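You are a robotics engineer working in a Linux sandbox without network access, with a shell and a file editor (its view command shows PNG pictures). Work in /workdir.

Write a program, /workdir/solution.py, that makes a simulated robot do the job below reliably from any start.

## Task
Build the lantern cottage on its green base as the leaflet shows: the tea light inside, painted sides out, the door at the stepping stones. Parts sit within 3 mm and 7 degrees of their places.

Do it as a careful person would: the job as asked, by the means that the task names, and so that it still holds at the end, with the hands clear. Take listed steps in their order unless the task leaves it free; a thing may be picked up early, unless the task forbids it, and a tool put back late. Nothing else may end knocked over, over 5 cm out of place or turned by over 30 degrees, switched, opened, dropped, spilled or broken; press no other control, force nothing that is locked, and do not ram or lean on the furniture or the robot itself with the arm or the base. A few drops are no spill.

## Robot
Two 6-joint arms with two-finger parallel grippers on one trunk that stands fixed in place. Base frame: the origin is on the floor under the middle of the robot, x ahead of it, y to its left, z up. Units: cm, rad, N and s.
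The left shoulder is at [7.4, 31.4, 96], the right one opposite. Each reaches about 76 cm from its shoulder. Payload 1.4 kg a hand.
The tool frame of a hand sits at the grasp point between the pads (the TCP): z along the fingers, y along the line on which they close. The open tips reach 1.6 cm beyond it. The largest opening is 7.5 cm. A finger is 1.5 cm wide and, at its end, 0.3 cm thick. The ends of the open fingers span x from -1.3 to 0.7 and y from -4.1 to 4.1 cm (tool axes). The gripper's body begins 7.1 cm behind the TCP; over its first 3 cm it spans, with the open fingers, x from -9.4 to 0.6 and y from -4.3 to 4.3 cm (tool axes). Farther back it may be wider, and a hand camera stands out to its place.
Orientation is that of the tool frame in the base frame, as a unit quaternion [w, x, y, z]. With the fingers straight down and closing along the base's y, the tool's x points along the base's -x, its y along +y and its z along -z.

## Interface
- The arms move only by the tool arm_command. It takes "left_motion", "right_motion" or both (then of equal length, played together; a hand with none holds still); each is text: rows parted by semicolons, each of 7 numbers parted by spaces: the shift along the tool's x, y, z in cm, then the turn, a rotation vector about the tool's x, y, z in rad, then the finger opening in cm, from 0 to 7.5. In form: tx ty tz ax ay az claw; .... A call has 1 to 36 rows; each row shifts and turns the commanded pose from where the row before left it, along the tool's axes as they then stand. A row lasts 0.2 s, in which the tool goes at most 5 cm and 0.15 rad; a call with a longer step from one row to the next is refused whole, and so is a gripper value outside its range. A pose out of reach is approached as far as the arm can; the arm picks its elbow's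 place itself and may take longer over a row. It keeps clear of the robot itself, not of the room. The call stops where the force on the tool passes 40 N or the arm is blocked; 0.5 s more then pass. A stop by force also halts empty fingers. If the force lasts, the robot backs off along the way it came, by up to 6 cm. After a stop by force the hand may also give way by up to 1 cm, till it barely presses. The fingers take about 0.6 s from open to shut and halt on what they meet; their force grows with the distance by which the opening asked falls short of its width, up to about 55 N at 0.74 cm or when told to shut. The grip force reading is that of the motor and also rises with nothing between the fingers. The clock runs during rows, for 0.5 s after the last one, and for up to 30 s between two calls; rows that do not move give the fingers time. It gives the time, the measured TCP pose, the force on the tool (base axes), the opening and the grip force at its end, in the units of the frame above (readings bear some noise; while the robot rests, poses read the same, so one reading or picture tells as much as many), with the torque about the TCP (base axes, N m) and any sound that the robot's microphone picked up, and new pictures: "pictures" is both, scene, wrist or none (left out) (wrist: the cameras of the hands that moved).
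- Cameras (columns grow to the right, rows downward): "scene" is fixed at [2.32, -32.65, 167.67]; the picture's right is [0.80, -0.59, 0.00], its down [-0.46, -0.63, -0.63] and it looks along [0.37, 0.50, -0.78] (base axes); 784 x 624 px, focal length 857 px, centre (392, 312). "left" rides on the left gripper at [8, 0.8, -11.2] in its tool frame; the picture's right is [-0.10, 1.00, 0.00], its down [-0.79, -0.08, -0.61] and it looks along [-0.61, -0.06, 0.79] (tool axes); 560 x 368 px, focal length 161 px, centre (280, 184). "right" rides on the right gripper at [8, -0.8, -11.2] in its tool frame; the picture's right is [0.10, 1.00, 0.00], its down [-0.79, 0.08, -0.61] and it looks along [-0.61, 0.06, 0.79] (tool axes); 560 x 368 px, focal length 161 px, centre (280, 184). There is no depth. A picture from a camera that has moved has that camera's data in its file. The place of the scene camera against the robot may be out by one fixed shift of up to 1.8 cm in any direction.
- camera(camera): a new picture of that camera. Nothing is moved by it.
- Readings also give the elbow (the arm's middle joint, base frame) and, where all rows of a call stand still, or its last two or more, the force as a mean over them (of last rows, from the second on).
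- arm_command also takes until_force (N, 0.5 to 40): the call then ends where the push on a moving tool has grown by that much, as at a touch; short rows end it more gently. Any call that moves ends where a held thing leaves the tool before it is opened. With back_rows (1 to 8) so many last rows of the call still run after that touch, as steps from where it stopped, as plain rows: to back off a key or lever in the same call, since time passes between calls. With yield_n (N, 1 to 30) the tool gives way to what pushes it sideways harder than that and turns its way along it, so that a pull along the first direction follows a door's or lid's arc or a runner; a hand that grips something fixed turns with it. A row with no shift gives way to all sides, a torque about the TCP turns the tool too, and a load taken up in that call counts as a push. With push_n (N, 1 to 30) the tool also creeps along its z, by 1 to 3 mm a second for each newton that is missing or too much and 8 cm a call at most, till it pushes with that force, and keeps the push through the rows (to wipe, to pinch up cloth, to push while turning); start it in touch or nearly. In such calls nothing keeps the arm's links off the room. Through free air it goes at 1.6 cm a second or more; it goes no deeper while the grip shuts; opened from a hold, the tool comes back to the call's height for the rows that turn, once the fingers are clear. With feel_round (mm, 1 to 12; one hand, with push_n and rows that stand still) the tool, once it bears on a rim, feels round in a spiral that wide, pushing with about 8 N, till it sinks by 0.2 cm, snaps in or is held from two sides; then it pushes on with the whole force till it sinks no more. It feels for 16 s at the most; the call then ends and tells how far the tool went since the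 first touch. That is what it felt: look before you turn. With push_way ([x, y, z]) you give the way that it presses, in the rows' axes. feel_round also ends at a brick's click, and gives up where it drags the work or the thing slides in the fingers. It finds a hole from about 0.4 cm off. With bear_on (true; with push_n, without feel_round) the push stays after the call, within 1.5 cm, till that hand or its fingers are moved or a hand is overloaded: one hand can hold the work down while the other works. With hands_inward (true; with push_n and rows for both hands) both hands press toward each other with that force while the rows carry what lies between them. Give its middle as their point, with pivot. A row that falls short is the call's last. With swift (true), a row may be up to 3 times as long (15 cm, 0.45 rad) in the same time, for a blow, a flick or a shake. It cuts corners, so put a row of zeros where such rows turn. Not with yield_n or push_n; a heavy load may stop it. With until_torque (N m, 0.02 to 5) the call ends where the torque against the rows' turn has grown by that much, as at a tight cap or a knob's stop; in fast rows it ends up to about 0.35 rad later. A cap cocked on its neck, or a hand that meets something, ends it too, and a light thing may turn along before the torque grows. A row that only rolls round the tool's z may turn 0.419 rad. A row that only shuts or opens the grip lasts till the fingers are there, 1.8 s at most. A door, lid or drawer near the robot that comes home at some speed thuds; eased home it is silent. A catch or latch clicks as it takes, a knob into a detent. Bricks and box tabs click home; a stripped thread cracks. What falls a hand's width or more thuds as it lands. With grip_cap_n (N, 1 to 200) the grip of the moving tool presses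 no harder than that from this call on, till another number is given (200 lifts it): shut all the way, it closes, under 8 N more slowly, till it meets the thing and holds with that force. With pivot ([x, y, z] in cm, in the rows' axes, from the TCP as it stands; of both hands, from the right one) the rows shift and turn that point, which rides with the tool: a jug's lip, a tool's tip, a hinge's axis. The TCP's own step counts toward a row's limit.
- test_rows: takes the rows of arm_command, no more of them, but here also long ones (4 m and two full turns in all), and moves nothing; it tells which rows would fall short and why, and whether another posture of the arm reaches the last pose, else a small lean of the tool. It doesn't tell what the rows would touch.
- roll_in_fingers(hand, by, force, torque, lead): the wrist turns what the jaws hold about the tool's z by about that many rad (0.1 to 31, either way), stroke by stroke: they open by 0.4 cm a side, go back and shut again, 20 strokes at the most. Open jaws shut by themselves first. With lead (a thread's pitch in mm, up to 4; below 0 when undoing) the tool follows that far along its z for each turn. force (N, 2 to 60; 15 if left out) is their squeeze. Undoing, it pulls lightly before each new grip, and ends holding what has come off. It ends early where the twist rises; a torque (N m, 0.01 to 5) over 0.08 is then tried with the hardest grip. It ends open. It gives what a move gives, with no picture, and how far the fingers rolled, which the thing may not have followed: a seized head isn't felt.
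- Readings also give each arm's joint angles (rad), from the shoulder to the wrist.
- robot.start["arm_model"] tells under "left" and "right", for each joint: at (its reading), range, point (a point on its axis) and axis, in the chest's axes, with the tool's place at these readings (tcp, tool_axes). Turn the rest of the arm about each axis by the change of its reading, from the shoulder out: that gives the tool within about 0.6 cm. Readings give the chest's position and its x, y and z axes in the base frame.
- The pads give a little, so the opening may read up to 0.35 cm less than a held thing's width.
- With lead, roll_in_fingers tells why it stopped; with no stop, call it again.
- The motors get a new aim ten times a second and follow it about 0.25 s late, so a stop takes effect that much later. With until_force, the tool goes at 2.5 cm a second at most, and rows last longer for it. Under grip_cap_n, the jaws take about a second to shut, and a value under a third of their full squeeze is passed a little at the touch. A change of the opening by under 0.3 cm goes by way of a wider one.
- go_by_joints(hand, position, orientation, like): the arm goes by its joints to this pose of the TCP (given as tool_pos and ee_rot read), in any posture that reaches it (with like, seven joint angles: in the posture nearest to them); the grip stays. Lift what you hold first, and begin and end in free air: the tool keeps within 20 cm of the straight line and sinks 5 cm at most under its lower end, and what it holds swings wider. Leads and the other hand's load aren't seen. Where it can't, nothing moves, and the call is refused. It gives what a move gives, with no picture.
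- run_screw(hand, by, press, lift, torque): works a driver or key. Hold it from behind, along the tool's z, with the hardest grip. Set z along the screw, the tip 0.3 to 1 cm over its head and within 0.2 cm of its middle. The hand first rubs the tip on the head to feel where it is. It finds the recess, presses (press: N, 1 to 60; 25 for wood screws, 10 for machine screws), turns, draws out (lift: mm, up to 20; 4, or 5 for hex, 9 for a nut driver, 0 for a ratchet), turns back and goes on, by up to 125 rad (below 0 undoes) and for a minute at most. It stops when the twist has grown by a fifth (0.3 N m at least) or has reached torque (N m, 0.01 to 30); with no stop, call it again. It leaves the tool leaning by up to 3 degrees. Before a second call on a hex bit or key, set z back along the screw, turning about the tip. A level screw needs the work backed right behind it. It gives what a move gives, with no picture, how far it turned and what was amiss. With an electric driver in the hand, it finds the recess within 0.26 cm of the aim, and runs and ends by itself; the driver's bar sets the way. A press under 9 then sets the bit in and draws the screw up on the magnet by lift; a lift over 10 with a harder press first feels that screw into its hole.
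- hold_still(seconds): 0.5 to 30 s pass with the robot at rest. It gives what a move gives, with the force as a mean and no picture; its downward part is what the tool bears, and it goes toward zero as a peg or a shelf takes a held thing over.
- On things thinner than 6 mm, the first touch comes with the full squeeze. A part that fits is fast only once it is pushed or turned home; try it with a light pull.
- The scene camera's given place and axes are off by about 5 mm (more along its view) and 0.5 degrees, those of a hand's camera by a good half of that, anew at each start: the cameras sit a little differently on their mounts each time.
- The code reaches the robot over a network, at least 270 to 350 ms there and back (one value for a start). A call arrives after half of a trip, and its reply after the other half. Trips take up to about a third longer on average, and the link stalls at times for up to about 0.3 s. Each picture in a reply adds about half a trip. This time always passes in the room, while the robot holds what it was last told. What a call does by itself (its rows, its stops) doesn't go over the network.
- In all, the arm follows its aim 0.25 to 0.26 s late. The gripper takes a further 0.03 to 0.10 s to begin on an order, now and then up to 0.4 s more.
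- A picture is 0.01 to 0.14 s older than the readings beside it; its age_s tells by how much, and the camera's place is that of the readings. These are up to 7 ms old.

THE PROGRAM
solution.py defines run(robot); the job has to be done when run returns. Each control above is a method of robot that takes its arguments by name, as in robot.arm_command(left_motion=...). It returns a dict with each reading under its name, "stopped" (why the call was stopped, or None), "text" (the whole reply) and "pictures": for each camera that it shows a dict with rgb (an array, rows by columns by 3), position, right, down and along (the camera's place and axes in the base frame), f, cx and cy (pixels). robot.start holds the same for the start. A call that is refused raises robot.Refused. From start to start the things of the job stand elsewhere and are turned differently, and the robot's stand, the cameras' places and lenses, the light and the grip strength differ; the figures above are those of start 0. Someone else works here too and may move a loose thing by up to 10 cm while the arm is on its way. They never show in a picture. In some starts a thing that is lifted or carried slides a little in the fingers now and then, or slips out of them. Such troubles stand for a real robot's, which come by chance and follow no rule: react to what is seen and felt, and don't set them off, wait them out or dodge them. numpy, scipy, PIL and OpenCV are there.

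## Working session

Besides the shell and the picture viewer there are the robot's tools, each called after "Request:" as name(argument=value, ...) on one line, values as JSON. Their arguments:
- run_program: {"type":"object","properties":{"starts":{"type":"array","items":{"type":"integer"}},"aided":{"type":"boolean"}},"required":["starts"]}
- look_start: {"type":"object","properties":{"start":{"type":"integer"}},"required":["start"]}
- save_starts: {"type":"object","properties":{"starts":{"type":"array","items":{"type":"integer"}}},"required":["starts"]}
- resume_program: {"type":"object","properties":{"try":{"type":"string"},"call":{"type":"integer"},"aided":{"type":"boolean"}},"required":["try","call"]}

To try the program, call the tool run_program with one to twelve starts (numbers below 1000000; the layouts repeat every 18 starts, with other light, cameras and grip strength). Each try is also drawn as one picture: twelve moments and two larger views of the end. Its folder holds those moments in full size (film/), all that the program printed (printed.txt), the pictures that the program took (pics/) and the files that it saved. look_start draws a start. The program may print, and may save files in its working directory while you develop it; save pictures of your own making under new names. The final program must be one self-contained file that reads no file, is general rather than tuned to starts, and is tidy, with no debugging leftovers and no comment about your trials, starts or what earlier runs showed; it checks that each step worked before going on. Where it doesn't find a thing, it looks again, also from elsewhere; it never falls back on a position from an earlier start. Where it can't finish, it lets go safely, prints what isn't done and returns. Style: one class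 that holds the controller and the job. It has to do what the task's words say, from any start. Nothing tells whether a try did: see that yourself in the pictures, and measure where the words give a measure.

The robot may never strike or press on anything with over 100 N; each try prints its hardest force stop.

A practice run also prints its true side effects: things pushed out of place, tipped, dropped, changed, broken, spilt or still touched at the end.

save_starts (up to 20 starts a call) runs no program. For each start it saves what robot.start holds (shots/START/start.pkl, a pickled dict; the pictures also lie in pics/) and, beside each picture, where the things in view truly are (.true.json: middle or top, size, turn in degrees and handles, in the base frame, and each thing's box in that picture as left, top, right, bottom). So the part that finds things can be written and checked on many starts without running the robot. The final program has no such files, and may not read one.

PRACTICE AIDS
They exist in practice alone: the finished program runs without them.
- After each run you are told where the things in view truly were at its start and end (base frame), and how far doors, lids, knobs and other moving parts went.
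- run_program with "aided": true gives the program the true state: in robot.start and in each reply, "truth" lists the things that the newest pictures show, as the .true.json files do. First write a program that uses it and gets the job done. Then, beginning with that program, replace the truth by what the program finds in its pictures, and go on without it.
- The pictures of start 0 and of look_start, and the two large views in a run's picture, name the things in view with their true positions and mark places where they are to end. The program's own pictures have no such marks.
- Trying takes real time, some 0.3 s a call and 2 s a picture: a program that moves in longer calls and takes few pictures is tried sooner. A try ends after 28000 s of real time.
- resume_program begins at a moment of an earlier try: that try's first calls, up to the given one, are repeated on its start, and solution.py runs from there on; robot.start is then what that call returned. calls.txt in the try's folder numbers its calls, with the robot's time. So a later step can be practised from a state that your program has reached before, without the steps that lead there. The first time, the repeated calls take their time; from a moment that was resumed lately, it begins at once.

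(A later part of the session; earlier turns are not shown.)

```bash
            length, hits = sum(one.length for one in seen), sum(one.length * one.share for one in seen)
            merit = hits - 0.62 * length - 1.5
            if merit > (best.merit if best else 0):
                best = Record(merit=merit, pose=item.pose, level=nudge(guess, offset(guess, item.pose) * (1, 1, 0, 0, 0, 1)))
        if best:
            expect(item, best.level, ON_TABLE)
            item.pose = best.pose
            for member in members:
                member.lost, member.known = False, True
        else:
            vars(item).update(vars(before))
        return best

    def follow(self, item, views):
        """Tries to pick up the track of a thing that isn't quite where it was."""
        before = altered(item)
        members = [other for other in self.things.values() if rides_on(other, item)]
        self.stage(views, members)
        expect(item, item.pose, LET_GO if item.parent else 9 * ON_TABLE)
        seen = fit(views, [item], [item], NEAR)[item.name]
        if seen.length > 14 and seen.share > 0.6:
            expect(item, item.pose, IN_PLACE if item.parent else ON_TABLE)
            item.lost = False
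        else:
            vars(item).update(vars(before))
        return not item.lost

    def examine(self, views, wanted=None):
        """Corrects the poses of the hands and the things by the views; tells how well each thing was seen."""
        tools = [view.tool for view in views]
        grips = [grip for grip in self.grips.values() if grip.parent is tools[-1] and self.load(tools[-1].name)]
        starts = [tool.pose for tool in tools]
        if wanted:
            wanted.lost = True
        for stages in (WIDE if np.trace(tools[0].cov[3:, 3:]) > (2.5 * DEG)**2 else NEAR, WIDE):
            marks = [item for item in self.stage(views) if not rides_on(item, tools[-1])]
            for tool, start in zip(tools, starts):
                tool.pose = start
            seen = fit(views, tools, marks, stages)
            strays = [item for item in marks if doubtful(seen[item.name])]
            if len(strays) < sum(one.length > 14 for one in seen.values()) / 2 or stages is WIDE:
                break
        for item in strays:
            item.lost = True
        for item in self.things.values():
            if item.lost and not rides_on(item, tools[-1]) and not (item.parent and item.parent.lost):
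                self.track(item, views, item is wanted or any(item is stray for stray in strays))
        for grip in grips:
            self.check_grip(grip, views)
        things = self.stage(views)
        seen = fit(views, tools + grips + [item for item in things if not rides_on(item, tools[-1])], things, FINE)
        for item in things:
            item.prior = item.pose
        for tool in tools:
            self.errors[tool.name].append((tool.reading, offset(tool.reading, tool.pose)))
        return seen

    def track(self, item, views, fresh):
        """Looks for a lost thing: where it was, then around there, then on the whole table."""
        if not item.known:
            return self.find(item, views)
        if item.parent:
            return self.follow(item, views) or self.find(item, views, 20, True)
        return self.find(item, views, 13) or (not fresh and self.find(item, views, fallen=True))

    def check_grip(self, grip, views):
        """Finds how the part lies between the pads, along which it may have slid."""
        load = self.load(grip.parent.name)
        self.stage(views)
        centred = step(between(np.eye(4), grip.pose) * (1, 0, 1, 0, 1, 0))
        results = []
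        for cov, stages in ((9 * IN_FINGERS, NEAR), (SLID, WIDE)):
            expect(grip, centred, cov)
            results.append((fit(views, [grip], [load], stages)[load.name].share, grip.pose))
            if results[-1][0] > 0.72:
                break
        pose = max(results, key=lambda result: result[0])[1]
        slid = size(between(centred, pose) * (1, 0, 1, 0, 8, 0)) > 0.3
        expect(grip, step(between(np.eye(4), pose) * (1, 0, 1, 0, 1, 0)) if slid else centred, IN_FINGERS)
        grip.pose = pose

    def look(self, hand, wanted=None):
        return self.examine([self.view(hand)], wanted)

    def survey(self):
        """Finds the base from both hands, which ties their views together, and then the other things."""
        base, views, sightings = self.things["base"], [], []
        for hand, pose in LOOKOUTS:
            self.travel(hand, pose)
            views.append(self.view(hand))
            self.cameras[hand].prior = self.cameras[hand].pose
            fit(views[-1:], [self.cameras[hand]], [self.tools[hand]], NEAR)
            best = self.find(base, views[-1:])
            if best and best.merit > 15:
                sightings.append((best, views[-1]))
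            if len(views) % 4 == 0 and len({view.tool.name for _, view in sightings}) == 2:
                break
        if not sightings:
            raise Setback("the base was not found")
        surest = max((best for best, _ in sightings), key=lambda best: best.merit)
        expect(base, surest.level, 100 * ON_TABLE)
        sightings = [(best, view) for best, view in sightings if size(offset(best.pose, surest.pose)[3:]) < 0.4]
        for best, view in sightings:
            view.tool.pose = base.pose @ inverse(best.pose) @ view.tool.pose
        views = [view for _, view in sightings]
        self.stage(views)
        fit(views, [base] + [view.tool for view in views], [base], FINE)
        expect(base, base.pose, 0.1 * ON_TABLE)
        self.table = cv2.convexHull(np.concatenate([table_top(view) for view in views]).astype(np.float32))[:, 0]
        self.examine(views)
        self.take(self.reply)

    def seek(self, item):
        """Looks for a lost thing from one place after another, the nearest first."""
        for hand, pose in sorted(LOOKOUTS, key=lambda lookout: size(lookout[1][:2, 3] - where(item)[:2, 3] + (10, 0))):
            if item.lost:
                self.travel(hand, pose)
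                self.look(hand)
        if item.lost:
            raise Setback(f"the {item.name} was not found")

    # ------------------------------------------------------------ choosing how to hold and carry a part

    def strain(self, hand, poses, opening, part):
        """What it costs to work at these poses, for reach and for room."""
        cost = np.full(poses.shape[:-2], 200.0)
        worth = solve(hand, poses)[1] > -1.5
        if worth.any():
            readings = self.readings_for(hand, poses[worth], 1)
            slack = np.minimum(solve(hand, readings)[1], solve(hand, shift(z=3.5) @ readings)[1] + 1)
            room = self.room(hand, poses[worth], opening, without=part)
            cost[worth] = (0.15 * np.maximum(6 - slack, 0)**2 + 8 * np.maximum(2 - slack, 0)**2 + 100 * (slack < 0.5)
                           + 4 * np.maximum(1.2 - room, 0)**2 + 100 * (room < 0.1))
        return cost

    def taking(self, hand, part, poses, grasps):
        """The costs of taking a part that stands at these poses, by pose, give and grasp."""
        kind = KINDS[part.kind]
        gives = kind.gives.poses if poses.ndim == 2 else kind.gives.poses[:1]
        tools = poses[..., None, None, :, :] @ gives[:, None] @ grasps
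        return self.strain(hand, tools, kind.opening, part) + kind.gives.costs[:len(gives), None]

    def putting(self, hand, part, ways, grasps):
        """The costs of leading a part along these ways, by way and grasp."""
        poses = np.array([(where(way.carrier) if way.carrier else np.eye(4)) @ way.poses[[2, -1]] for way in ways])
        poses[:, 1, 2, 3] += 0.3
        strains = self.strain(hand, poses[:, :, None] @ grasps, KINDS[part.kind].width + 1.5, part)
        return strains.max(1) + np.array([way.cost for way in ways])[:, None]

    def seats(self, part):
        """The ways to the part's free seats; those that it has failed on cost a little more."""
        kind = KINDS[part.kind]
        taken = [item.pose for item in self.things.values() if item.kind == part.kind and item is not part and self.seated(item)]
        return [altered(way, carrier=self.things[kind.carrier], index=i, cost=way.cost + 0.7 * part.tried.count(i))
                for i, way in enumerate(kind.ways) if all(size(pose[:3, 3] - way.seat[:3, 3]) > 2 for pose in taken)]

    def stopovers(self, part):
        """Ways to free places on the table, each with the cost of getting on from there with a new grasp."""
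        kind = KINDS[part.kind]
        reach = size(part.shape.points[:, :2]).max()
        places = self.places(reach + 2)
        places = np.pad(places[places[:, 0] < 62], ((0, 0), (0, 1)), constant_values=TABLE)
        for item in self.things.values():
            if item.known and item is not part:
                places = places[distance(item.shape, where(item), places + (0, 0, 1), 20) > reach + 2.5]
        places = self.random.choice(places, 400)
        poses = shift(*places.T) @ turn("z", self.random.uniform(0, 2 * np.pi, len(places)))
        costs = np.full(len(poses), np.inf)
        for hand in SIDE:
            onward = self.putting(hand, part, self.seats(part), kind.grasps.poses).min(0) + kind.grasps.costs
            good = np.argsort(onward)[:12]
            costs = np.minimum(costs, (self.taking(hand, part, poses, kind.grasps.poses[good])[:, 0] + onward[good]).min(1))
        return [altered(way_in(poses[i], TABLE_ROWS), carrier=None, index=None, cost=costs[i] + 5) for i in np.argsort(costs)[:200]]

    def plan(self, part):
        """The cheapest hand, grasp and way that take a part to its seat, if need be by a stop on the table."""
        kind, offers = KINDS[part.kind], []
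        for hand in SIDE:
            if part.parent is self.grips[hand]:
                offers = [Record(hand=hand, grasps=self.grasp_on(part)[None], costs=np.zeros(1), gives=kind.gives.poses)]
                break
            costs = self.taking(hand, part, where(part), kind.grasps.poses) + kind.grasps.costs
            good = np.argsort(costs.min(0))[:60]
            offers.append(Record(hand=hand, grasps=kind.grasps.poses[good], costs=costs.min(0)[good],
                                 gives=kind.gives.poses[costs.argmin(0)[good]]))
        best = Record(cost=np.inf)
        for ways, count in ((self.seats, None), (self.stopovers, 15)):
            if best.cost > 7:
                ways = ways(part)
                for offer in offers:
                    costs = self.putting(offer.hand, part, ways, offer.grasps[:count]) + offer.costs[:count]
                    way, grasp = np.unravel_index(costs.argmin(), costs.shape)
                    if costs[way, grasp] < best.cost:
                        best = Record(cost=costs[way, grasp], hand=offer.hand, grasp=offer.grasps[grasp],
                                      give=offer.gives[grasp], way=ways[way])
        return best

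    # ------------------------------------------------------------ taking and placing

    def pick(self, part, plan):
        """Takes a part and lifts it clear; returns without it if it turns out to stand elsewhere."""
        hand, kind, planned = plan.hand, KINDS[part.kind], where(part)

        def goal():
            miss = offset(planned, where(part))
            if part.kind == "tea light" and planned[2, 2] > 0.9:
                miss[3:] = 0
            if part.lost or size(miss * (1, 1, 1, 8, 8, 8)) > 2:
                raise Setback(f"the {part.name} is not where it was")
            return nudge(planned, miss) @ plan.give @ plan.grasp

        self.travel(hand, self.standoff(hand, goal(), kind.opening), kind.opening)
        self.look(hand, part)
        self.sink(hand, goal() @ shift(z=-0.8))
        self.look(hand)
        self.aim(hand, goal, 0.25)
        in_fingers = inverse(self.tools[hand].pose) @ goal() @ inverse(plan.grasp)
        self.sink(hand, self.tools[hand].pose) if False else None
        width = self.set_fingers(hand, 0)
        if abs(width - kind.width) > 0.45:
            raise Setback(f"the fingers missed the {part.name}")
        part.parent, part.pose = self.grips[hand], inverse(plan.grasp)
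        expect(part.parent, in_fingers @ plan.grasp, IN_FINGERS)
        self.rise(hand, shift(z=3.5) @ self.tools[hand].pose)
        self.look(hand)

    def gap_to(self, seat, part):
        """How high the part's foot stands above a seat, and how far it lies beside it."""
        points = part.shape.points[part.shape.points[:, 2] < 0.1]
        moves = carry(inverse(seat) @ where(part), points) - points
        return moves[:, 2].max(), size(moves[:, :2].mean(0))

    def place(self, part, plan):
        """Leads the held part along its way and lets go if it went in; else lifts it again."""
        hand, way, kind = plan.hand, plan.way, KINDS[part.kind]

        def carrier():
            if way.carrier and way.carrier.lost:
                raise Setback(f"the {way.carrier.name} is not where it was")
            return where(way.carrier) if way.carrier else np.eye(4)

        def goals():
            return carrier() @ way.poses @ self.grasp_on(part)

        self.travel(hand, goals()[0])
        self.look(hand)
        self.sink(hand, goals()[1])
        self.look(hand)
        self.aim(hand, lambda: goals()[2], 0.14)
        self.glide(hand, goals()[3:], 0.25)
        self.look(hand)
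        high, beside = self.gap_to(carrier() @ way.seat, part)
        if way.carrier and (high > 0.7 * kind.depth or beside > 0.45):
            part.tried.append(way.index)
            self.rise(hand, shift(z=3) @ self.tools[hand].pose)
            return
        self.sink(hand, self.tools[hand].pose)
        self.release(hand, part, way.carrier, way.seat)

    def release(self, hand, part, carrier, seat):
        """Opens the fingers, draws them off and sees where the part has come to rest."""
        width, pose = KINDS[part.kind].width, self.tools[hand].pose
        opening = next((width + more for more in (3, 2.2) if self.room(hand, pose, width + more) > 0.7), width + 1.5)
        part.parent = carrier
        expect(part, seat, LET_GO if carrier else ON_TABLE)
        self.set_fingers(hand, opening)
        self.rise(hand, self.standoff(hand, pose, opening))
        self.look(hand)
        if part.parent:
            expect(part, part.pose, IN_PLACE)

    def seated(self, part):
        kind = KINDS[part.kind]
        if part.lost or part.parent is not self.things[kind.carrier]:
            return False
        if part.kind == "tea light":
            return size(part.pose[:3, 3] - kind.ways[0].seat[:3, 3]) < 0.3 and part.pose[2, 2] > np.cos(4 * DEG)
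        misses = between(np.array([way.seat for way in kind.ways]), part.pose)
        return bool(((size(misses[:, :3]) < 0.3) & (size(misses[:, 3:]) < 6 * DEG)).any())

    # ------------------------------------------------------------ the job

    def advance(self, parts):
        """Does the next thing toward getting one of these parts into the house."""
        held = [part for part in parts if any(part.parent is grip for grip in self.grips.values())]
        for item in [self.things[KINDS[parts[0].kind].carrier]] + parts:
            if item.lost:
                self.seek(item)
        plan, part = min(((self.plan(part), part) for part in held or parts), key=lambda choice: choice[0].cost)
        if plan.cost > 90:
            raise Setback(f"the {part.name} is out of reach")
        if held:
            self.place(part, plan)
        else:
            self.pick(part, plan)

    def back_off(self):
        """Draws each hand clear of whatever it is near."""
        for hand in SIDE:
            load = self.load(hand)
            if not load and self.opening[hand] == 0:
                self.set_fingers(hand, min(self.reply[hand + "_gripper_width"] + 2.5, OPEN))
            pose = self.tools[hand].pose
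            if self.room(hand, pose, self.opening[hand], load) < 1.2:
                self.rise(hand, shift(z=3) @ pose if load else self.standoff(hand, pose, self.opening[hand]))

    def unfinished(self):
        return [[self.things[name] for name in names if not self.seated(self.things[name])] for names in STEPS]

    def build(self):
        self.survey()
        for item in self.things.values():
            if not item.known:
                self.seek(item)
        for _ in range(45):
            parts = next((parts for parts in self.unfinished() if parts), None)
            if not parts:
                break
            try:
                self.advance(parts)
            except Setback as setback:
                print(setback)
                self.back_off()
        for hand in SIDE:
            self.park(hand)


def run(robot):
    CottageBuilder(robot).build()
E
sed -i '/if False else None/d' src/c_job.py
cat > src/x_dev.py <<'E'


# ================================================================ development harness
import pickle, time, os, traceback
np.set_printoptions(precision=2, suppress=True, linewidth=220)
UNITS = np.array([1, 1, 1, 1 / DEG, 1 / DEG, 1 / DEG])


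def true_things(tr):
    W = {}
    for t in tr:
        n = t['name'].replace('cottage ', '').replace('electric ', '').replace('slotted ', '')
        if n not in MODELS: continue
        T = shift(*t['centre'][:2], t['foot_top_z'][0]) @ turn('z', t['yaw'] * DEG)
        if n == 'base': T = T @ shift(-1.99, 1.19)
        W.setdefault(n, []).append(T)
    return W


class Tap:
    def __init__(s, robot):
        s.r = robot; s.start = robot.start; s.Refused = robot.Refused; s.log = [('start', {}, robot.start)]; s.truth = robot.start.get('truth')
    def __getattr__(s, name):
        def call(**kw):
            r = getattr(s.r, name)(**kw); s.log.append((name, kw, r))
            if r.get('truth'): s.truth = r['truth']
            if r.get('stopped'): print('   STOPPED', r['stopped'])
            for line in r['text'].split('\n'):
                if 'sound' in line or 'heard' in line or 'thud' in line or 'reach' in line: print('   TEXT', line)
            return r
        return call


def draw(view, k=2):
    a = cv2.resize(view.image.astype(np.uint8), None, fx=k, fy=k, interpolation=cv2.INTER_CUBIC)
    m = edge_marks(view, [b.name for b in view.bodies[2:]], 2.5)
    if m is None: return a[:, :, ::-1]
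    edge_errors(view, match_edges(view, m, 2.5), {}, .6)
    for u, h in zip(m.pixel, m.hit / m.weight):
        cv2.circle(a, tuple(np.round(((u + .5) * k - .5) * 16).astype(int).tolist()), 12, (0, 255, 255) if h > .5 else (255, 0, 0), -1, cv2.LINE_AA, 4)
    return a[:, :, ::-1]


def six(v): return '[' + ' '.join('%.2f' % x for x in v * UNITS) + ']'


class Dev(CottageBuilder):
    n = 0; current = None; save = True
    def examine(s, views, wanted=None):
        t = time.process_time(); seen = super().examine(views, wanted)
        for v in views:
            s.n += 1
            if s.save: cv2.imwrite('look%03d.jpg' % s.n, draw(v))
        ld = s.load(v.tool.name); extra = ''
        if ld:
            extra = ' grip ' + six(between(np.eye(4), ld.parent.pose))
            if s.current and s.current[0] is ld:
                w = s.current[1].way; extra += ' rel ' + six(between((where(w.carrier) if w.carrier else np.eye(4)) @ w.seat, where(ld)))
        print('  look', s.n, 'c%d' % (len(s.robot.log) - 1), 't%d' % s.reply['time_s'], 'surp', six(offset(v.tool.prior, v.tool.pose)) + extra,
              ', '.join('%s %d %.2f' % (k, x.length, x.share) for k, x in seen.items() if x.length > 10 and (x.share < .65 or (ld and k == ld.name) or len(views) > 1)),
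              'LOST' * any(i.lost for i in s.things.values()), *[i.name for i in s.things.values() if i.lost], '%.1fs' % (time.process_time() - t))
        return seen
    def find(s, item, views, *a, **k):
        old = where(item); best = super().find(item, views, *a, **k)
        print('   find', item.name, a, k, 'none' if not best else 'merit %d at %s moved %s' % (best.merit, where(item)[:3, 3], six(offset(old, where(item)))))
        return best
    def plan(s, part):
        t = time.process_time(); p = super().plan(part)
        print(' plan', part.name, p.hand, '%.1f' % p.cost, 'way', p.way.index, 'give', between(np.eye(4), p.give)[3:] / DEG, 'grasp', p.grasp[:3, 3], p.grasp[:3, 2], '%.1fs' % (time.process_time() - t))
        return p
    def tr(s, part):
        if s.robot.truth: print('   TRUTH', [(t['centre'], t.get('yaw'), t.get('tilt'), t.get('foot_top_z')) for t in s.robot.truth if part.kind in t['name']])
    def pick(s, part, plan):
        print('PICK', part.name, plan.hand, 'c%d' % (len(s.robot.log) - 1)); s.current = None
        super().pick(part, plan); print('   width', s.reply[plan.hand + '_gripper_width'])
    def place(s, part, plan):
        print('PLACE', part.name, plan.hand, 'way', plan.way.index, 'c%d' % (len(s.robot.log) - 1)); s.current = part, plan
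        super().place(part, plan)
        print('RESULT', part.name, 'held' if s.load(plan.hand) else ('seated' if s.seated(part) else 'table' if not plan.way.carrier else 'NOT SEATED'), '' if s.load(plan.hand) else six(between(plan.way.seat, part.pose))); s.tr(part)
    def gap_to(s, seat, part):
        g = super().gap_to(seat, part); h = part.parent.parent.name
        print('   gap %.2f %.2f' % g, 'lag', six(offset(s.tools[h].reading, s.command[h])), 'F', s.reply[h + '_wrist_force']); s.tr(part)
        return g
E
cat > src/e5.py <<'E'


def run(robot):
    tap = Tap(robot); t = time.time()
    try:
        b = Dev(tap); b.build()
        print('DONE', [[p.name for p in ps] for ps in b.unfinished()])
    finally:
        print('wall %d cpu %d' % (time.time() - t, time.process_time()))
        pickle.dump(tap.log, open('log.pkl', 'wb'))
E
cat > tmp/s2.py <<'E'
# offline: survey on recorded lookouts, then plans for every part
import sys,glob
for f in ('a_core','b_vision','c_job','x_dev'): exec(open(f'/workdir/src/{f}.py').read())
class Off(Dev):
    save=False
    def travel(s,hand,goal,opening=None): s.k=getattr(s,'k',-1)+1
    def find(s,*a,**k): return CottageBuilder.find(s,*a,**k)
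def survey(run,cls=Off):
    log=pickle.load(open(run+'/log.pkl','rb')); W={}
    for n,kw,r in log:
        for k,v in true_things(r.get('truth') or []).items(): W.setdefault(k,[]).extend(v)
    cams={h:[r for n,kw,r in log if n=='camera' and kw['camera']==h] for h in SIDE}
    class R:
        start=log[0][2]; truth=None; log=[]
        def camera(camera): return cams[camera].pop(0)
    b=cls(R); b.survey(); return b,W
if __name__=='__main__':
  for run in sys.argv[1:]:
    t=time.time(); b,W=survey(run); out=[]
    for n,it in b.things.items():
        if it.kind=='stand' or it.kind not in W: continue
        if it.lost: out.append(n+' LOST'); continue
        d=min((offset(T,where(it)) for T in W[it.kind]),key=lambda d:size(d[:2]))
        yaw=d[5]/DEG
        if n=='chimney': yaw=(yaw+45)%90-45
        if n=='tea light': yaw=0
        out.append('%s %.1f %d'%(n[:6],size(d[:2]),yaw)+('  <<<<' if size(d[:2])>1.3 or abs(yaw)>6 else ''))
    print(run[-7:],' | '.join(out),'table',b.table.min(0).round(),b.table.max(0).round(),'%.0fs'%(time.time()-t))
E
python3 tmp/s2.py runs/008_start{4,11}
```

```text
Traceback (most recent call last):
  File "/workdir/tmp/s2.py", line 19, in <module>
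    t=time.time(); b,W=survey(run); out=[]
                       ~~~~~~^^^^^
  File "/workdir/tmp/s2.py", line 13, in survey
    class R:
  File "/workdir/tmp/s2.py", line 14, in R
    start=log[0][2]; truth=None; log=[]
          ^^^
NameError: name 'log' is not defined
```

```bash
cd /workdir; ls; ls src tmp dev; wc -l src/*; cat src/a_core.py
```

```text
build.sh
dev
pics
runs
shots
solution.py
src
start0
tmp
dev:
e1.py
geo.py
kin.py
mont.py
rig.py
util.py
vis.py

src:
a_core.py
b_vision.py
c_job.py
e2.py
e3.py
e4.py
e5.py
x_dev.py

tmp:
a.png
a1.py
b.png
b1.py
b2.pkl
b2.py
b3.py
b4.py
c1.py
f1.py
g1.py
g2.py
h0.png
h3.png
k0.py
k1.py
lag.py
leaf1.png
leaf12.png
m0.png
m1.png
m2.png
o1.txt
o100.png
o101.png
o102.png
o103.png
o104.png
o105.png
o106.png
o107.png
o108.png
o2.txt
o80.png
o81.png
o82.png
o83.png
o84.png
o85.png
o86.png
o87.png
o88.png
o89.png
o90.png
o91.png
o92.png
o93.png
o94.png
o95.png
o96.png
o97.png
o98.png
o99.png
p0.py
p1.py
p2.py
parts1.png
pw.py
r1.py
r2.py
s0.png
s1.png
s1.py
s12.png
s2.py
s6.png
t1.py
t2.py
v1.py
w.png
w0.png
w1.png
  318 src/a_core.py
  339 src/b_vision.py
  708 src/c_job.py
   78 src/e2.py
   98 src/e3.py
   13 src/e4.py
   10 src/e5.py
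   83 src/x_dev.py
 1647 total
"""Builds the lantern cottage with two soft arms.

Every thing of the kit has a small solid model. The models are fitted to the edges in the
cameras' pictures, which tells both where the things are and how far each hand truly lies from
its reading. Units are cm and rad; a pose is a 4 x 4 matrix, and most functions take stacks.
"""
from itertools import product
from types import SimpleNamespace as Record

import cv2
import numpy as np
from scipy.linalg import block_diag
from scipy.sparse.csgraph import dijkstra
from scipy.spatial.transform import Rotation

DEG = np.pi / 180
TABLE = 74.0
SIDE = {"left": 1, "right": -1}
OTHER = {"left": "right", "right": "left"}
OPEN = 7.5


# ---------------------------------------------------------------- poses

def shift(x=0.0, y=0.0, z=0.0):
    place = np.stack(np.broadcast_arrays(x, y, z), -1)
    pose = np.tile(np.eye(4), place.shape[:-1] + (1, 1))
    pose[..., :3, 3] = place
    return pose


def turn(axis, angle):
    i, j = {"x": (1, 2), "y": (2, 0), "z": (0, 1)}[axis]
    pose = np.tile(np.eye(4), np.shape(angle) + (1, 1))
    pose[..., i, i] = pose[..., j, j] = np.cos(angle)
    pose[..., j, i] = np.sin(angle)
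    pose[..., i, j] = -np.sin(angle)
    return pose


def inverse(pose):
    back = pose.copy()
    back[..., :3, :3] = np.swapaxes(pose[..., :3, :3], -1, -2)
    back[..., :3, 3:] = -back[..., :3, :3] @ pose[..., :3, 3:]
    return back


def carry(pose, points):
    return points @ np.swapaxes(pose[..., :3, :3], -1, -2) + pose[..., None, :3, 3]


def step(six):
    """The pose of a shift followed by a rotation vector."""
    pose = shift(six[..., 0], six[..., 1], six[..., 2])
    pose[..., :3, :3] = Rotation.from_rotvec(six[..., 3:]).as_matrix()
    return pose


def between(first, second):
    """The step from one pose to another, in the first one's axes."""
    pose = inverse(first) @ second
    return np.concatenate([pose[..., :3, 3], Rotation.from_matrix(pose[..., :3, :3]).as_rotvec()], -1)


def nudge(pose, six):
    """The pose shifted and turned on the spot, in the base's axes."""
    moved = step(six)
    moved[..., :3, :3] = moved[..., :3, :3] @ pose[..., :3, :3]
    moved[..., :3, 3] += pose[..., :3, 3]
    return moved


def offset(first, second):
    """The nudge that takes one pose to another."""
    spin = Rotation.from_matrix(second[..., :3, :3] @ np.swapaxes(first[..., :3, :3], -1, -2))
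    return np.concatenate([second[..., :3, 3] - first[..., :3, 3], spin.as_rotvec()], -1)


def about(point, pose):
    """The pose's turn made about a point in place of the origin."""
    return shift(*point) @ pose @ inverse(shift(*point))


def spread(*six):
    """A covariance from three deviations in cm and three in degrees."""
    return np.diag(np.square(np.r_[six[:3], np.multiply(six[3:], DEG)]))


def size(vectors):
    return np.linalg.norm(vectors, axis=-1)


# ---------------------------------------------------------------- the arm

DOWN = np.diag([-1.0, 1.0, -1.0, 1.0])
UPPER_ARM, FOREARM, ELBOW_KINK = 26.4, np.hypot(24.5, 6.0), np.arctan2(6.0, 24.5)
JOINT_LOW = np.array([-1.6, -1.2, 0.24, -1.536, -1.536, -2.059])
JOINT_HIGH = np.array([1.6, 1.9, 2.7, 1.536, 1.536, 2.059])


def pointing(x, y, z, yaw=0.0, tilt=0.0):
    """A tool pose with the fingers down, tilted away from the hand's camera."""
    return shift(x, y, z) @ turn("z", yaw) @ turn("y", -tilt) @ DOWN


def links(hand, joints):
    """The frames of the elbow, the wrist's two bends and the tool."""
    q = np.moveaxis(joints, -1, 0)
    elbow = shift(6, 30 * SIDE[hand], 96) @ turn("z", q[0]) @ shift(2) @ turn("y", q[1]) @ shift(z=UPPER_ARM)
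    pitch = elbow @ turn("y", q[2] - np.pi / 2) @ shift(24.5, 0, 6) @ turn("y", q[3] - np.pi / 2)
    swing = pitch @ shift(z=-7.4) @ turn("x", q[4])
    return elbow, pitch, swing, swing @ turn("z", q[5]) @ shift(-4.4, 0, -16.63) @ DOWN


def solve(hand, pose):
    """The joints for a tool pose, and about how many cm it lies inside the arm's limits."""
    x, y, z, place = (pose[..., :3, i] for i in range(4))
    wrist = place - 4.4 * x - 16.63 * z - (6, 30 * SIDE[hand], 96)
    heading = np.arctan2(wrist[..., 1], wrist[..., 0])
    c, s = np.cos(heading), np.sin(heading)
    swing = np.arcsin(np.clip(c * z[..., 1] - s * z[..., 0], -1, 1))
    pitch = np.arctan2(-z[..., 2], c * z[..., 0] + s * z[..., 1])
    out = size(wrist[..., :2]) - 2 - 7.4 * np.cos(pitch)
    up = wrist[..., 2] + 7.4 * np.sin(pitch)
    span = np.hypot(out, up)
    bend = np.arccos(np.clip((span**2 - UPPER_ARM**2 - FOREARM**2) / (2 * UPPER_ARM * FOREARM), -1, 1))
    lift = np.arctan2(out, up) - np.arctan2(FOREARM * np.sin(bend), UPPER_ARM + FOREARM * np.cos(bend))
    ahead = np.stack([c * np.sin(pitch), s * np.sin(pitch), np.cos(pitch)], -1)
    roll = np.arctan2(-(ahead * y).sum(-1), -(ahead * x).sum(-1))
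    elbow = bend + ELBOW_KINK
    joints = np.stack([heading, lift, elbow, pitch - lift - elbow + np.pi / 2, swing, roll], -1)
    free = np.minimum(joints - JOINT_LOW, JOINT_HIGH - joints).min(-1)
    return joints, np.minimum(UPPER_ARM + FOREARM - span, 25 * free)


def read_pose(reply, hand):
    w, *xyz = reply[hand + "_ee_rot"]
    pose = shift(*reply[hand + "_tool_pos"])
    pose[:3, :3] = Rotation.from_quat([*xyz, w]).as_matrix()
    return pose


def camera_pose(picture):
    u, _, v = np.linalg.svd(np.c_[picture["right"], picture["down"], picture["along"]])
    pose = shift(*picture["position"])
    pose[:3, :3] = u @ v
    return pose


# ---------------------------------------------------------------- solid models

COLOURS = {
    "table": (100, 88, 128), "green": (92, 138, 94), "groove": (45, 75, 48), "bush": (42, 100, 70),
    "white": (185, 183, 182), "roof": (140, 68, 62), "ridge": (110, 55, 52), "pink": (160, 95, 118),
    "yellow": (150, 118, 45), "blue": (75, 105, 140), "wood": (125, 90, 55), "slot": (45, 32, 22),
    "grey": (120, 120, 140), "hole": (35, 33, 42), "flame": (190, 125, 45), "door": (115, 38, 30),
    "sill": (75, 42, 28), "dark": (38, 38, 40), "paper": (160, 155, 150), "any": (110, 110, 110),
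}
PAINT = {name: i for i, name in enumerate(COLOURS)}
HULL_WAYS = np.array([way for way in product((-1.0, 0.0, 1.0), repeat=3) if 0 < np.abs(way).sum() < 3])
HULL_WAYS /= size(HULL_WAYS)[:, None]


def loft(rings, paint, caps=None, cuts=(), drawn=True):
    """A convex solid through rings of points, less the solids in cuts."""
    rings = np.array(rings, float)
    count, n = rings.shape[:2]
    points = rings.reshape(-1, 3)
    middle = points.mean(0)
    faces = [[i * n + j, i * n + (j + 1) % n, (i + 1) * n + (j + 1) % n, (i + 1) * n + j]
             for i in range(count - 1) for j in range(n)]
    paints = [paint] * len(faces) + list(caps or (paint, paint))
    faces += [list(range(n)), list(range((count - 1) * n, count * n))]
    normals, meeting = [], {}
    for index, face in enumerate(faces):
        corners = points[face]
        normal = np.cross(corners, np.roll(corners, -1, 0)).sum(0)
        normals.append(normal / size(normal) * np.sign(normal @ (corners.mean(0) - middle)))
        for ends in zip(face, face[1:] + face[:1]):
            meeting.setdefault(tuple(sorted(ends)), []).append(index)
    normals = np.array(normals)
    return Record(points=points, normals=normals, cuts=list(cuts), drawn=drawn,
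                  levels=np.array([(points[face] @ normal).max() for face, normal in zip(faces, normals)]),
                  paints=np.array([PAINT[name] for name in paints]),
                  edges=points[np.array(list(meeting))], flanks=normals[np.array(list(meeting.values()))],
                  middle=middle, radius=size(points - middle).max())


def upright(outline, low, high, paint, **more):
    return loft([[(x, y, z) for x, y in outline] for z in (low, high)], paint, **more)


def facing(outline, front, back, paint, **more):
    return loft([[(x, y, z) for x, z in outline] for y in (front, back)], paint, **more)


def box(width, height, x=0.0, y=0.0):
    return [(x + i * width / 2, y + j * height / 2) for i, j in ((-1, -1), (1, -1), (1, 1), (-1, 1))]


def ring(radius, x=0.0, y=0.0, n=24):
    return [(x + radius * np.cos(a), y + radius * np.sin(a)) for a in np.arange(n) * 2 * np.pi / n]


def rounded(width, height, radius, x=0.0, y=0.0, n=5):
    return [(cx + radius * np.cos(a), cy + radius * np.sin(a))
            for k, (cx, cy) in enumerate(box(width - 2 * radius, height - 2 * radius, x, y))
            for a in (k + 2 + np.linspace(0, 1, n)) * np.pi / 2]


def egg(radius, half_height, x, y, z, paint, n):
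    return loft([[(u, v, z - half_height * np.cos(a)) for u, v in ring(radius * np.sin(a), x, y, n)]
                 for a in np.linspace(0.25, np.pi - 0.25, 7)], paint)


def model(*solids):
    drawn = [part for solid in solids if solid.drawn for part in [solid] + solid.cuts]
    flanks = np.concatenate([part.flanks for part in drawn])
    points = np.concatenate([solid.points for solid in solids])
    middle = (points.min(0) + points.max(0)) / 2
    rims = np.concatenate([solid.edges for solid in solids if solid.radius > 1.7] + [solids[0].edges])
    outline = (rims[:, :1] + np.linspace(0, 1, 9)[:, None] * (rims[:, 1:] - rims[:, :1])).reshape(-1, 3)
    outline = np.concatenate([points, outline])
    return Record(solids=solids, edges=np.concatenate([part.edges for part in drawn]), flanks=flanks,
                  smooth=(flanks[:, 0] * flanks[:, 1]).sum(1) > 0.8, points=points,
                  middle=middle, radius=size(points - middle).max(),
                  hulls=np.array([(solid.points @ HULL_WAYS.T).max(0) for solid in solids]),
                  outline=outline[np.unique(np.round(outline / 1.1), axis=0, return_index=True)[1]])


# The base's origin is under the middle of the house, with the stepping stones toward its -y.
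# A panel's origin is the middle of its foot, with the painted side toward its -y.
LAWN, GROOVE_FLOOR, WELL_FLOOR = 1.93, 1.11, 1.17
GABLE_OUTLINE = [(-4.4, 0), (4.4, 0), (4.4, 6.17), (0, 10.57), (-4.4, 6.17)]


def panel(outline, paint, windows, marks):
    cuts = [facing(window, -0.59, 0.59, "white") for window in windows]
    return model(facing(outline, -0.59, 0.59, "white", caps=(paint, "white"), cuts=cuts),
                 *[facing(mark, -0.61, -0.57, colour, drawn=colour == "door") for mark, colour in marks])


MODELS = {
    "base": model(
        upright(rounded(17.6, 15.6, 1.97, 1.99, -1.19), 0, LAWN, "green",
                cuts=[upright(box(8.91, 10.12), GROOVE_FLOOR, LAWN, "groove")]),
        upright(box(6.28, 7.46), GROOVE_FLOOR - 0.01, LAWN, "groove", caps=("groove", "green"),
                cuts=[upright(ring(1.99), WELL_FLOOR, LAWN, "groove")]),
        egg(1.47, 1.47, 8.2, -5.99, 2.85, "bush", 16),
        *[upright(rounded(2.12, 0.98, 0.45, x, y, 3), LAWN, LAWN + 0.06, "white")
          for x, y in ((0.02, -5.88), (0.32, -7.09), (-0.18, -8.3))]),
    "wall": panel(box(7.5, 6.08, 0, 3.04), "pink", [box(1.58, 2.02, x, 3.75) for x in (-1.7, 1.7)],
                  [(box(2.2, 0.3, x, 2.49), "sill") for x in (-1.7, 1.7)]),
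    "window gable": panel(GABLE_OUTLINE, "blue", [box(2.4, 2.4, 0, 3.96)], [(box(3, 0.3, 0, 2.51), "sill")]),
    "door gable": panel(GABLE_OUTLINE, "yellow", [ring(0.78, 0, 6.95, 12)],
                        [(box(2.1, 0.3, 0, 5.9), "sill"),
                         ([(-1.19, 0.9), (1.19, 0.9)] + ring(1.19, 0, 3.54, 12)[:7], "door")]),
    "stand": model(upright(rounded(11, 11, 0.49, n=4), 0, 1.52, "wood",
                           cuts=[upright(box(9.2, 1.45, 0, y), 0.7, 1.52, "slot") for y in (-3.5, 3.5)])),
    "roof": model(
        *[facing([(s * 5.4, 0.63), (s * 5.4, 1.52), (s * 0.67, 6.22), (0, 6.22), (0, 6)], -5.8, 5.8, "roof")
          for s in (-1, 1)],
        upright(box(1.34, 11.6), 6.22, 7.79, "ridge"),
        upright(box(1.17, 1.17, 0, 3.59), 7.79, 8.89, "white"),
        *[facing([(s * 5.37, 0), (s * 5.37, 0.62), (0, 6), (0, 5.34)], end * 5.17, end * 5.8, "white")
          for s in (-1, 1) for end in (-1, 1)]),
    "chimney": model(upright(box(2.33, 2.33), 0, 2.78, "grey", cuts=[upright(box(1.32, 1.32), 0, 2.78, "hole")])),
    "tea light": model(upright(ring(1.9), 0, 1.9, "white"), egg(0.4, 0.82, 0, 0, 2.54, "flame", 10)),
    "leaflet": model(loft([[(x, y, z) for y, z in ((-9.69, 0.43), (-9.44, 0.33), (5.6, 26.36), (5.35, 26.46))]
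                           for x in (-21, 21)], "paper")),
}

# A finger's cross-sections: height along the tool, back edge, inner face, outer face.
FINGER = np.array([(1.45, -0.55, 0.0, 0.3), (-0.55, -2.3, 0.04, 0.58),
                   (-2.5, -4.05, 0.16, 1.29), (-5.0, -7.0, 0.33, 2.35)])


def hand_model(opening):
    solids = [upright(box(10.1, 8.6, -4.35), -9.4, -5.9, "dark", drawn=False),
              upright(ring(3, -4.4, 0, 8), -20, -9.4, "dark", drawn=False)]
    for s in (-1, 1):
        rings = [[(x, s * (opening / 2 + y), z) for x, y in ((0.6, inner), (0.6, outer), (back, outer), (back, inner))]
                 for z, back, inner, outer in FINGER]
        solids += [loft(rings[k:k + 2], "dark") for k in range(3)]
        solids.append(upright(box(10.1, 2.1, -4.35, s * (opening / 2 + 1.45)), -6.8, -4.9, "dark", drawn=False))
    return model(*solids)


def hand_balls(opening):
    """Balls (x, y, z, radius) that fill the gripper and its camera."""
    balls = [(x, y, -7.6, 1.9) for x in (-7.8, -5.6, -3.3, -1.1) for y in (-2.7, -0.9, 0.9, 2.7)]
    balls += [(-4.4, 0, z, 3.5) for z in (-11, -14, -17)] + [(9, 0, -12, 2.6), (5, 0, -13, 1.6), (1.5, 0, -13, 1.6)]
    for z in (1.3, 0.6, -0.3, -1.3, -2.4, -3.6, -5.0):
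        back, inner, outer = (np.interp(-z, -FINGER[:, 0], FINGER[:, k]) for k in (1, 2, 3))
        radius = (outer - inner) / 2
        for x in np.linspace(back + radius, 0.6 - radius, 2 + int(-back / 1.4)):
            balls += [(x, s * (opening / 2 + inner + radius), z, radius) for s in (-1, 1)]
    return np.array(balls + [(-8.3, s * (opening / 2 + 1.4), -5.9, 1.2) for s in (-1, 1)])


def arm_balls(hand, joints):
    """The middles and radii of balls along the wrist and the forearm."""
    elbow, pitch, swing, _ = (frame[..., None, :3, 3] for frame in links(hand, joints))
    along = np.linspace(0, 1, 5)[:, None]
    return np.concatenate([swing, pitch + along * (elbow - pitch)], -2), np.full(6, 4.5)


def distance(shape, pose, points, reach):
    """How far points are from a model at least; only those within reach are told exactly."""
    local = (points - pose[:3, 3]) @ pose[:3, :3]
    gap = size(local - shape.middle) - shape.radius
    near = gap < reach
    if shape is MODELS["leaflet"]:
        sheet = shape.solids[0]
        gap[near] = (local[near] @ sheet.normals.T - sheet.levels).max(-1)
    else:
        gap[near] = ((local[near] @ HULL_WAYS.T)[:, None] - shape.hulls).max(-1).min(-1)
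    return gap
```

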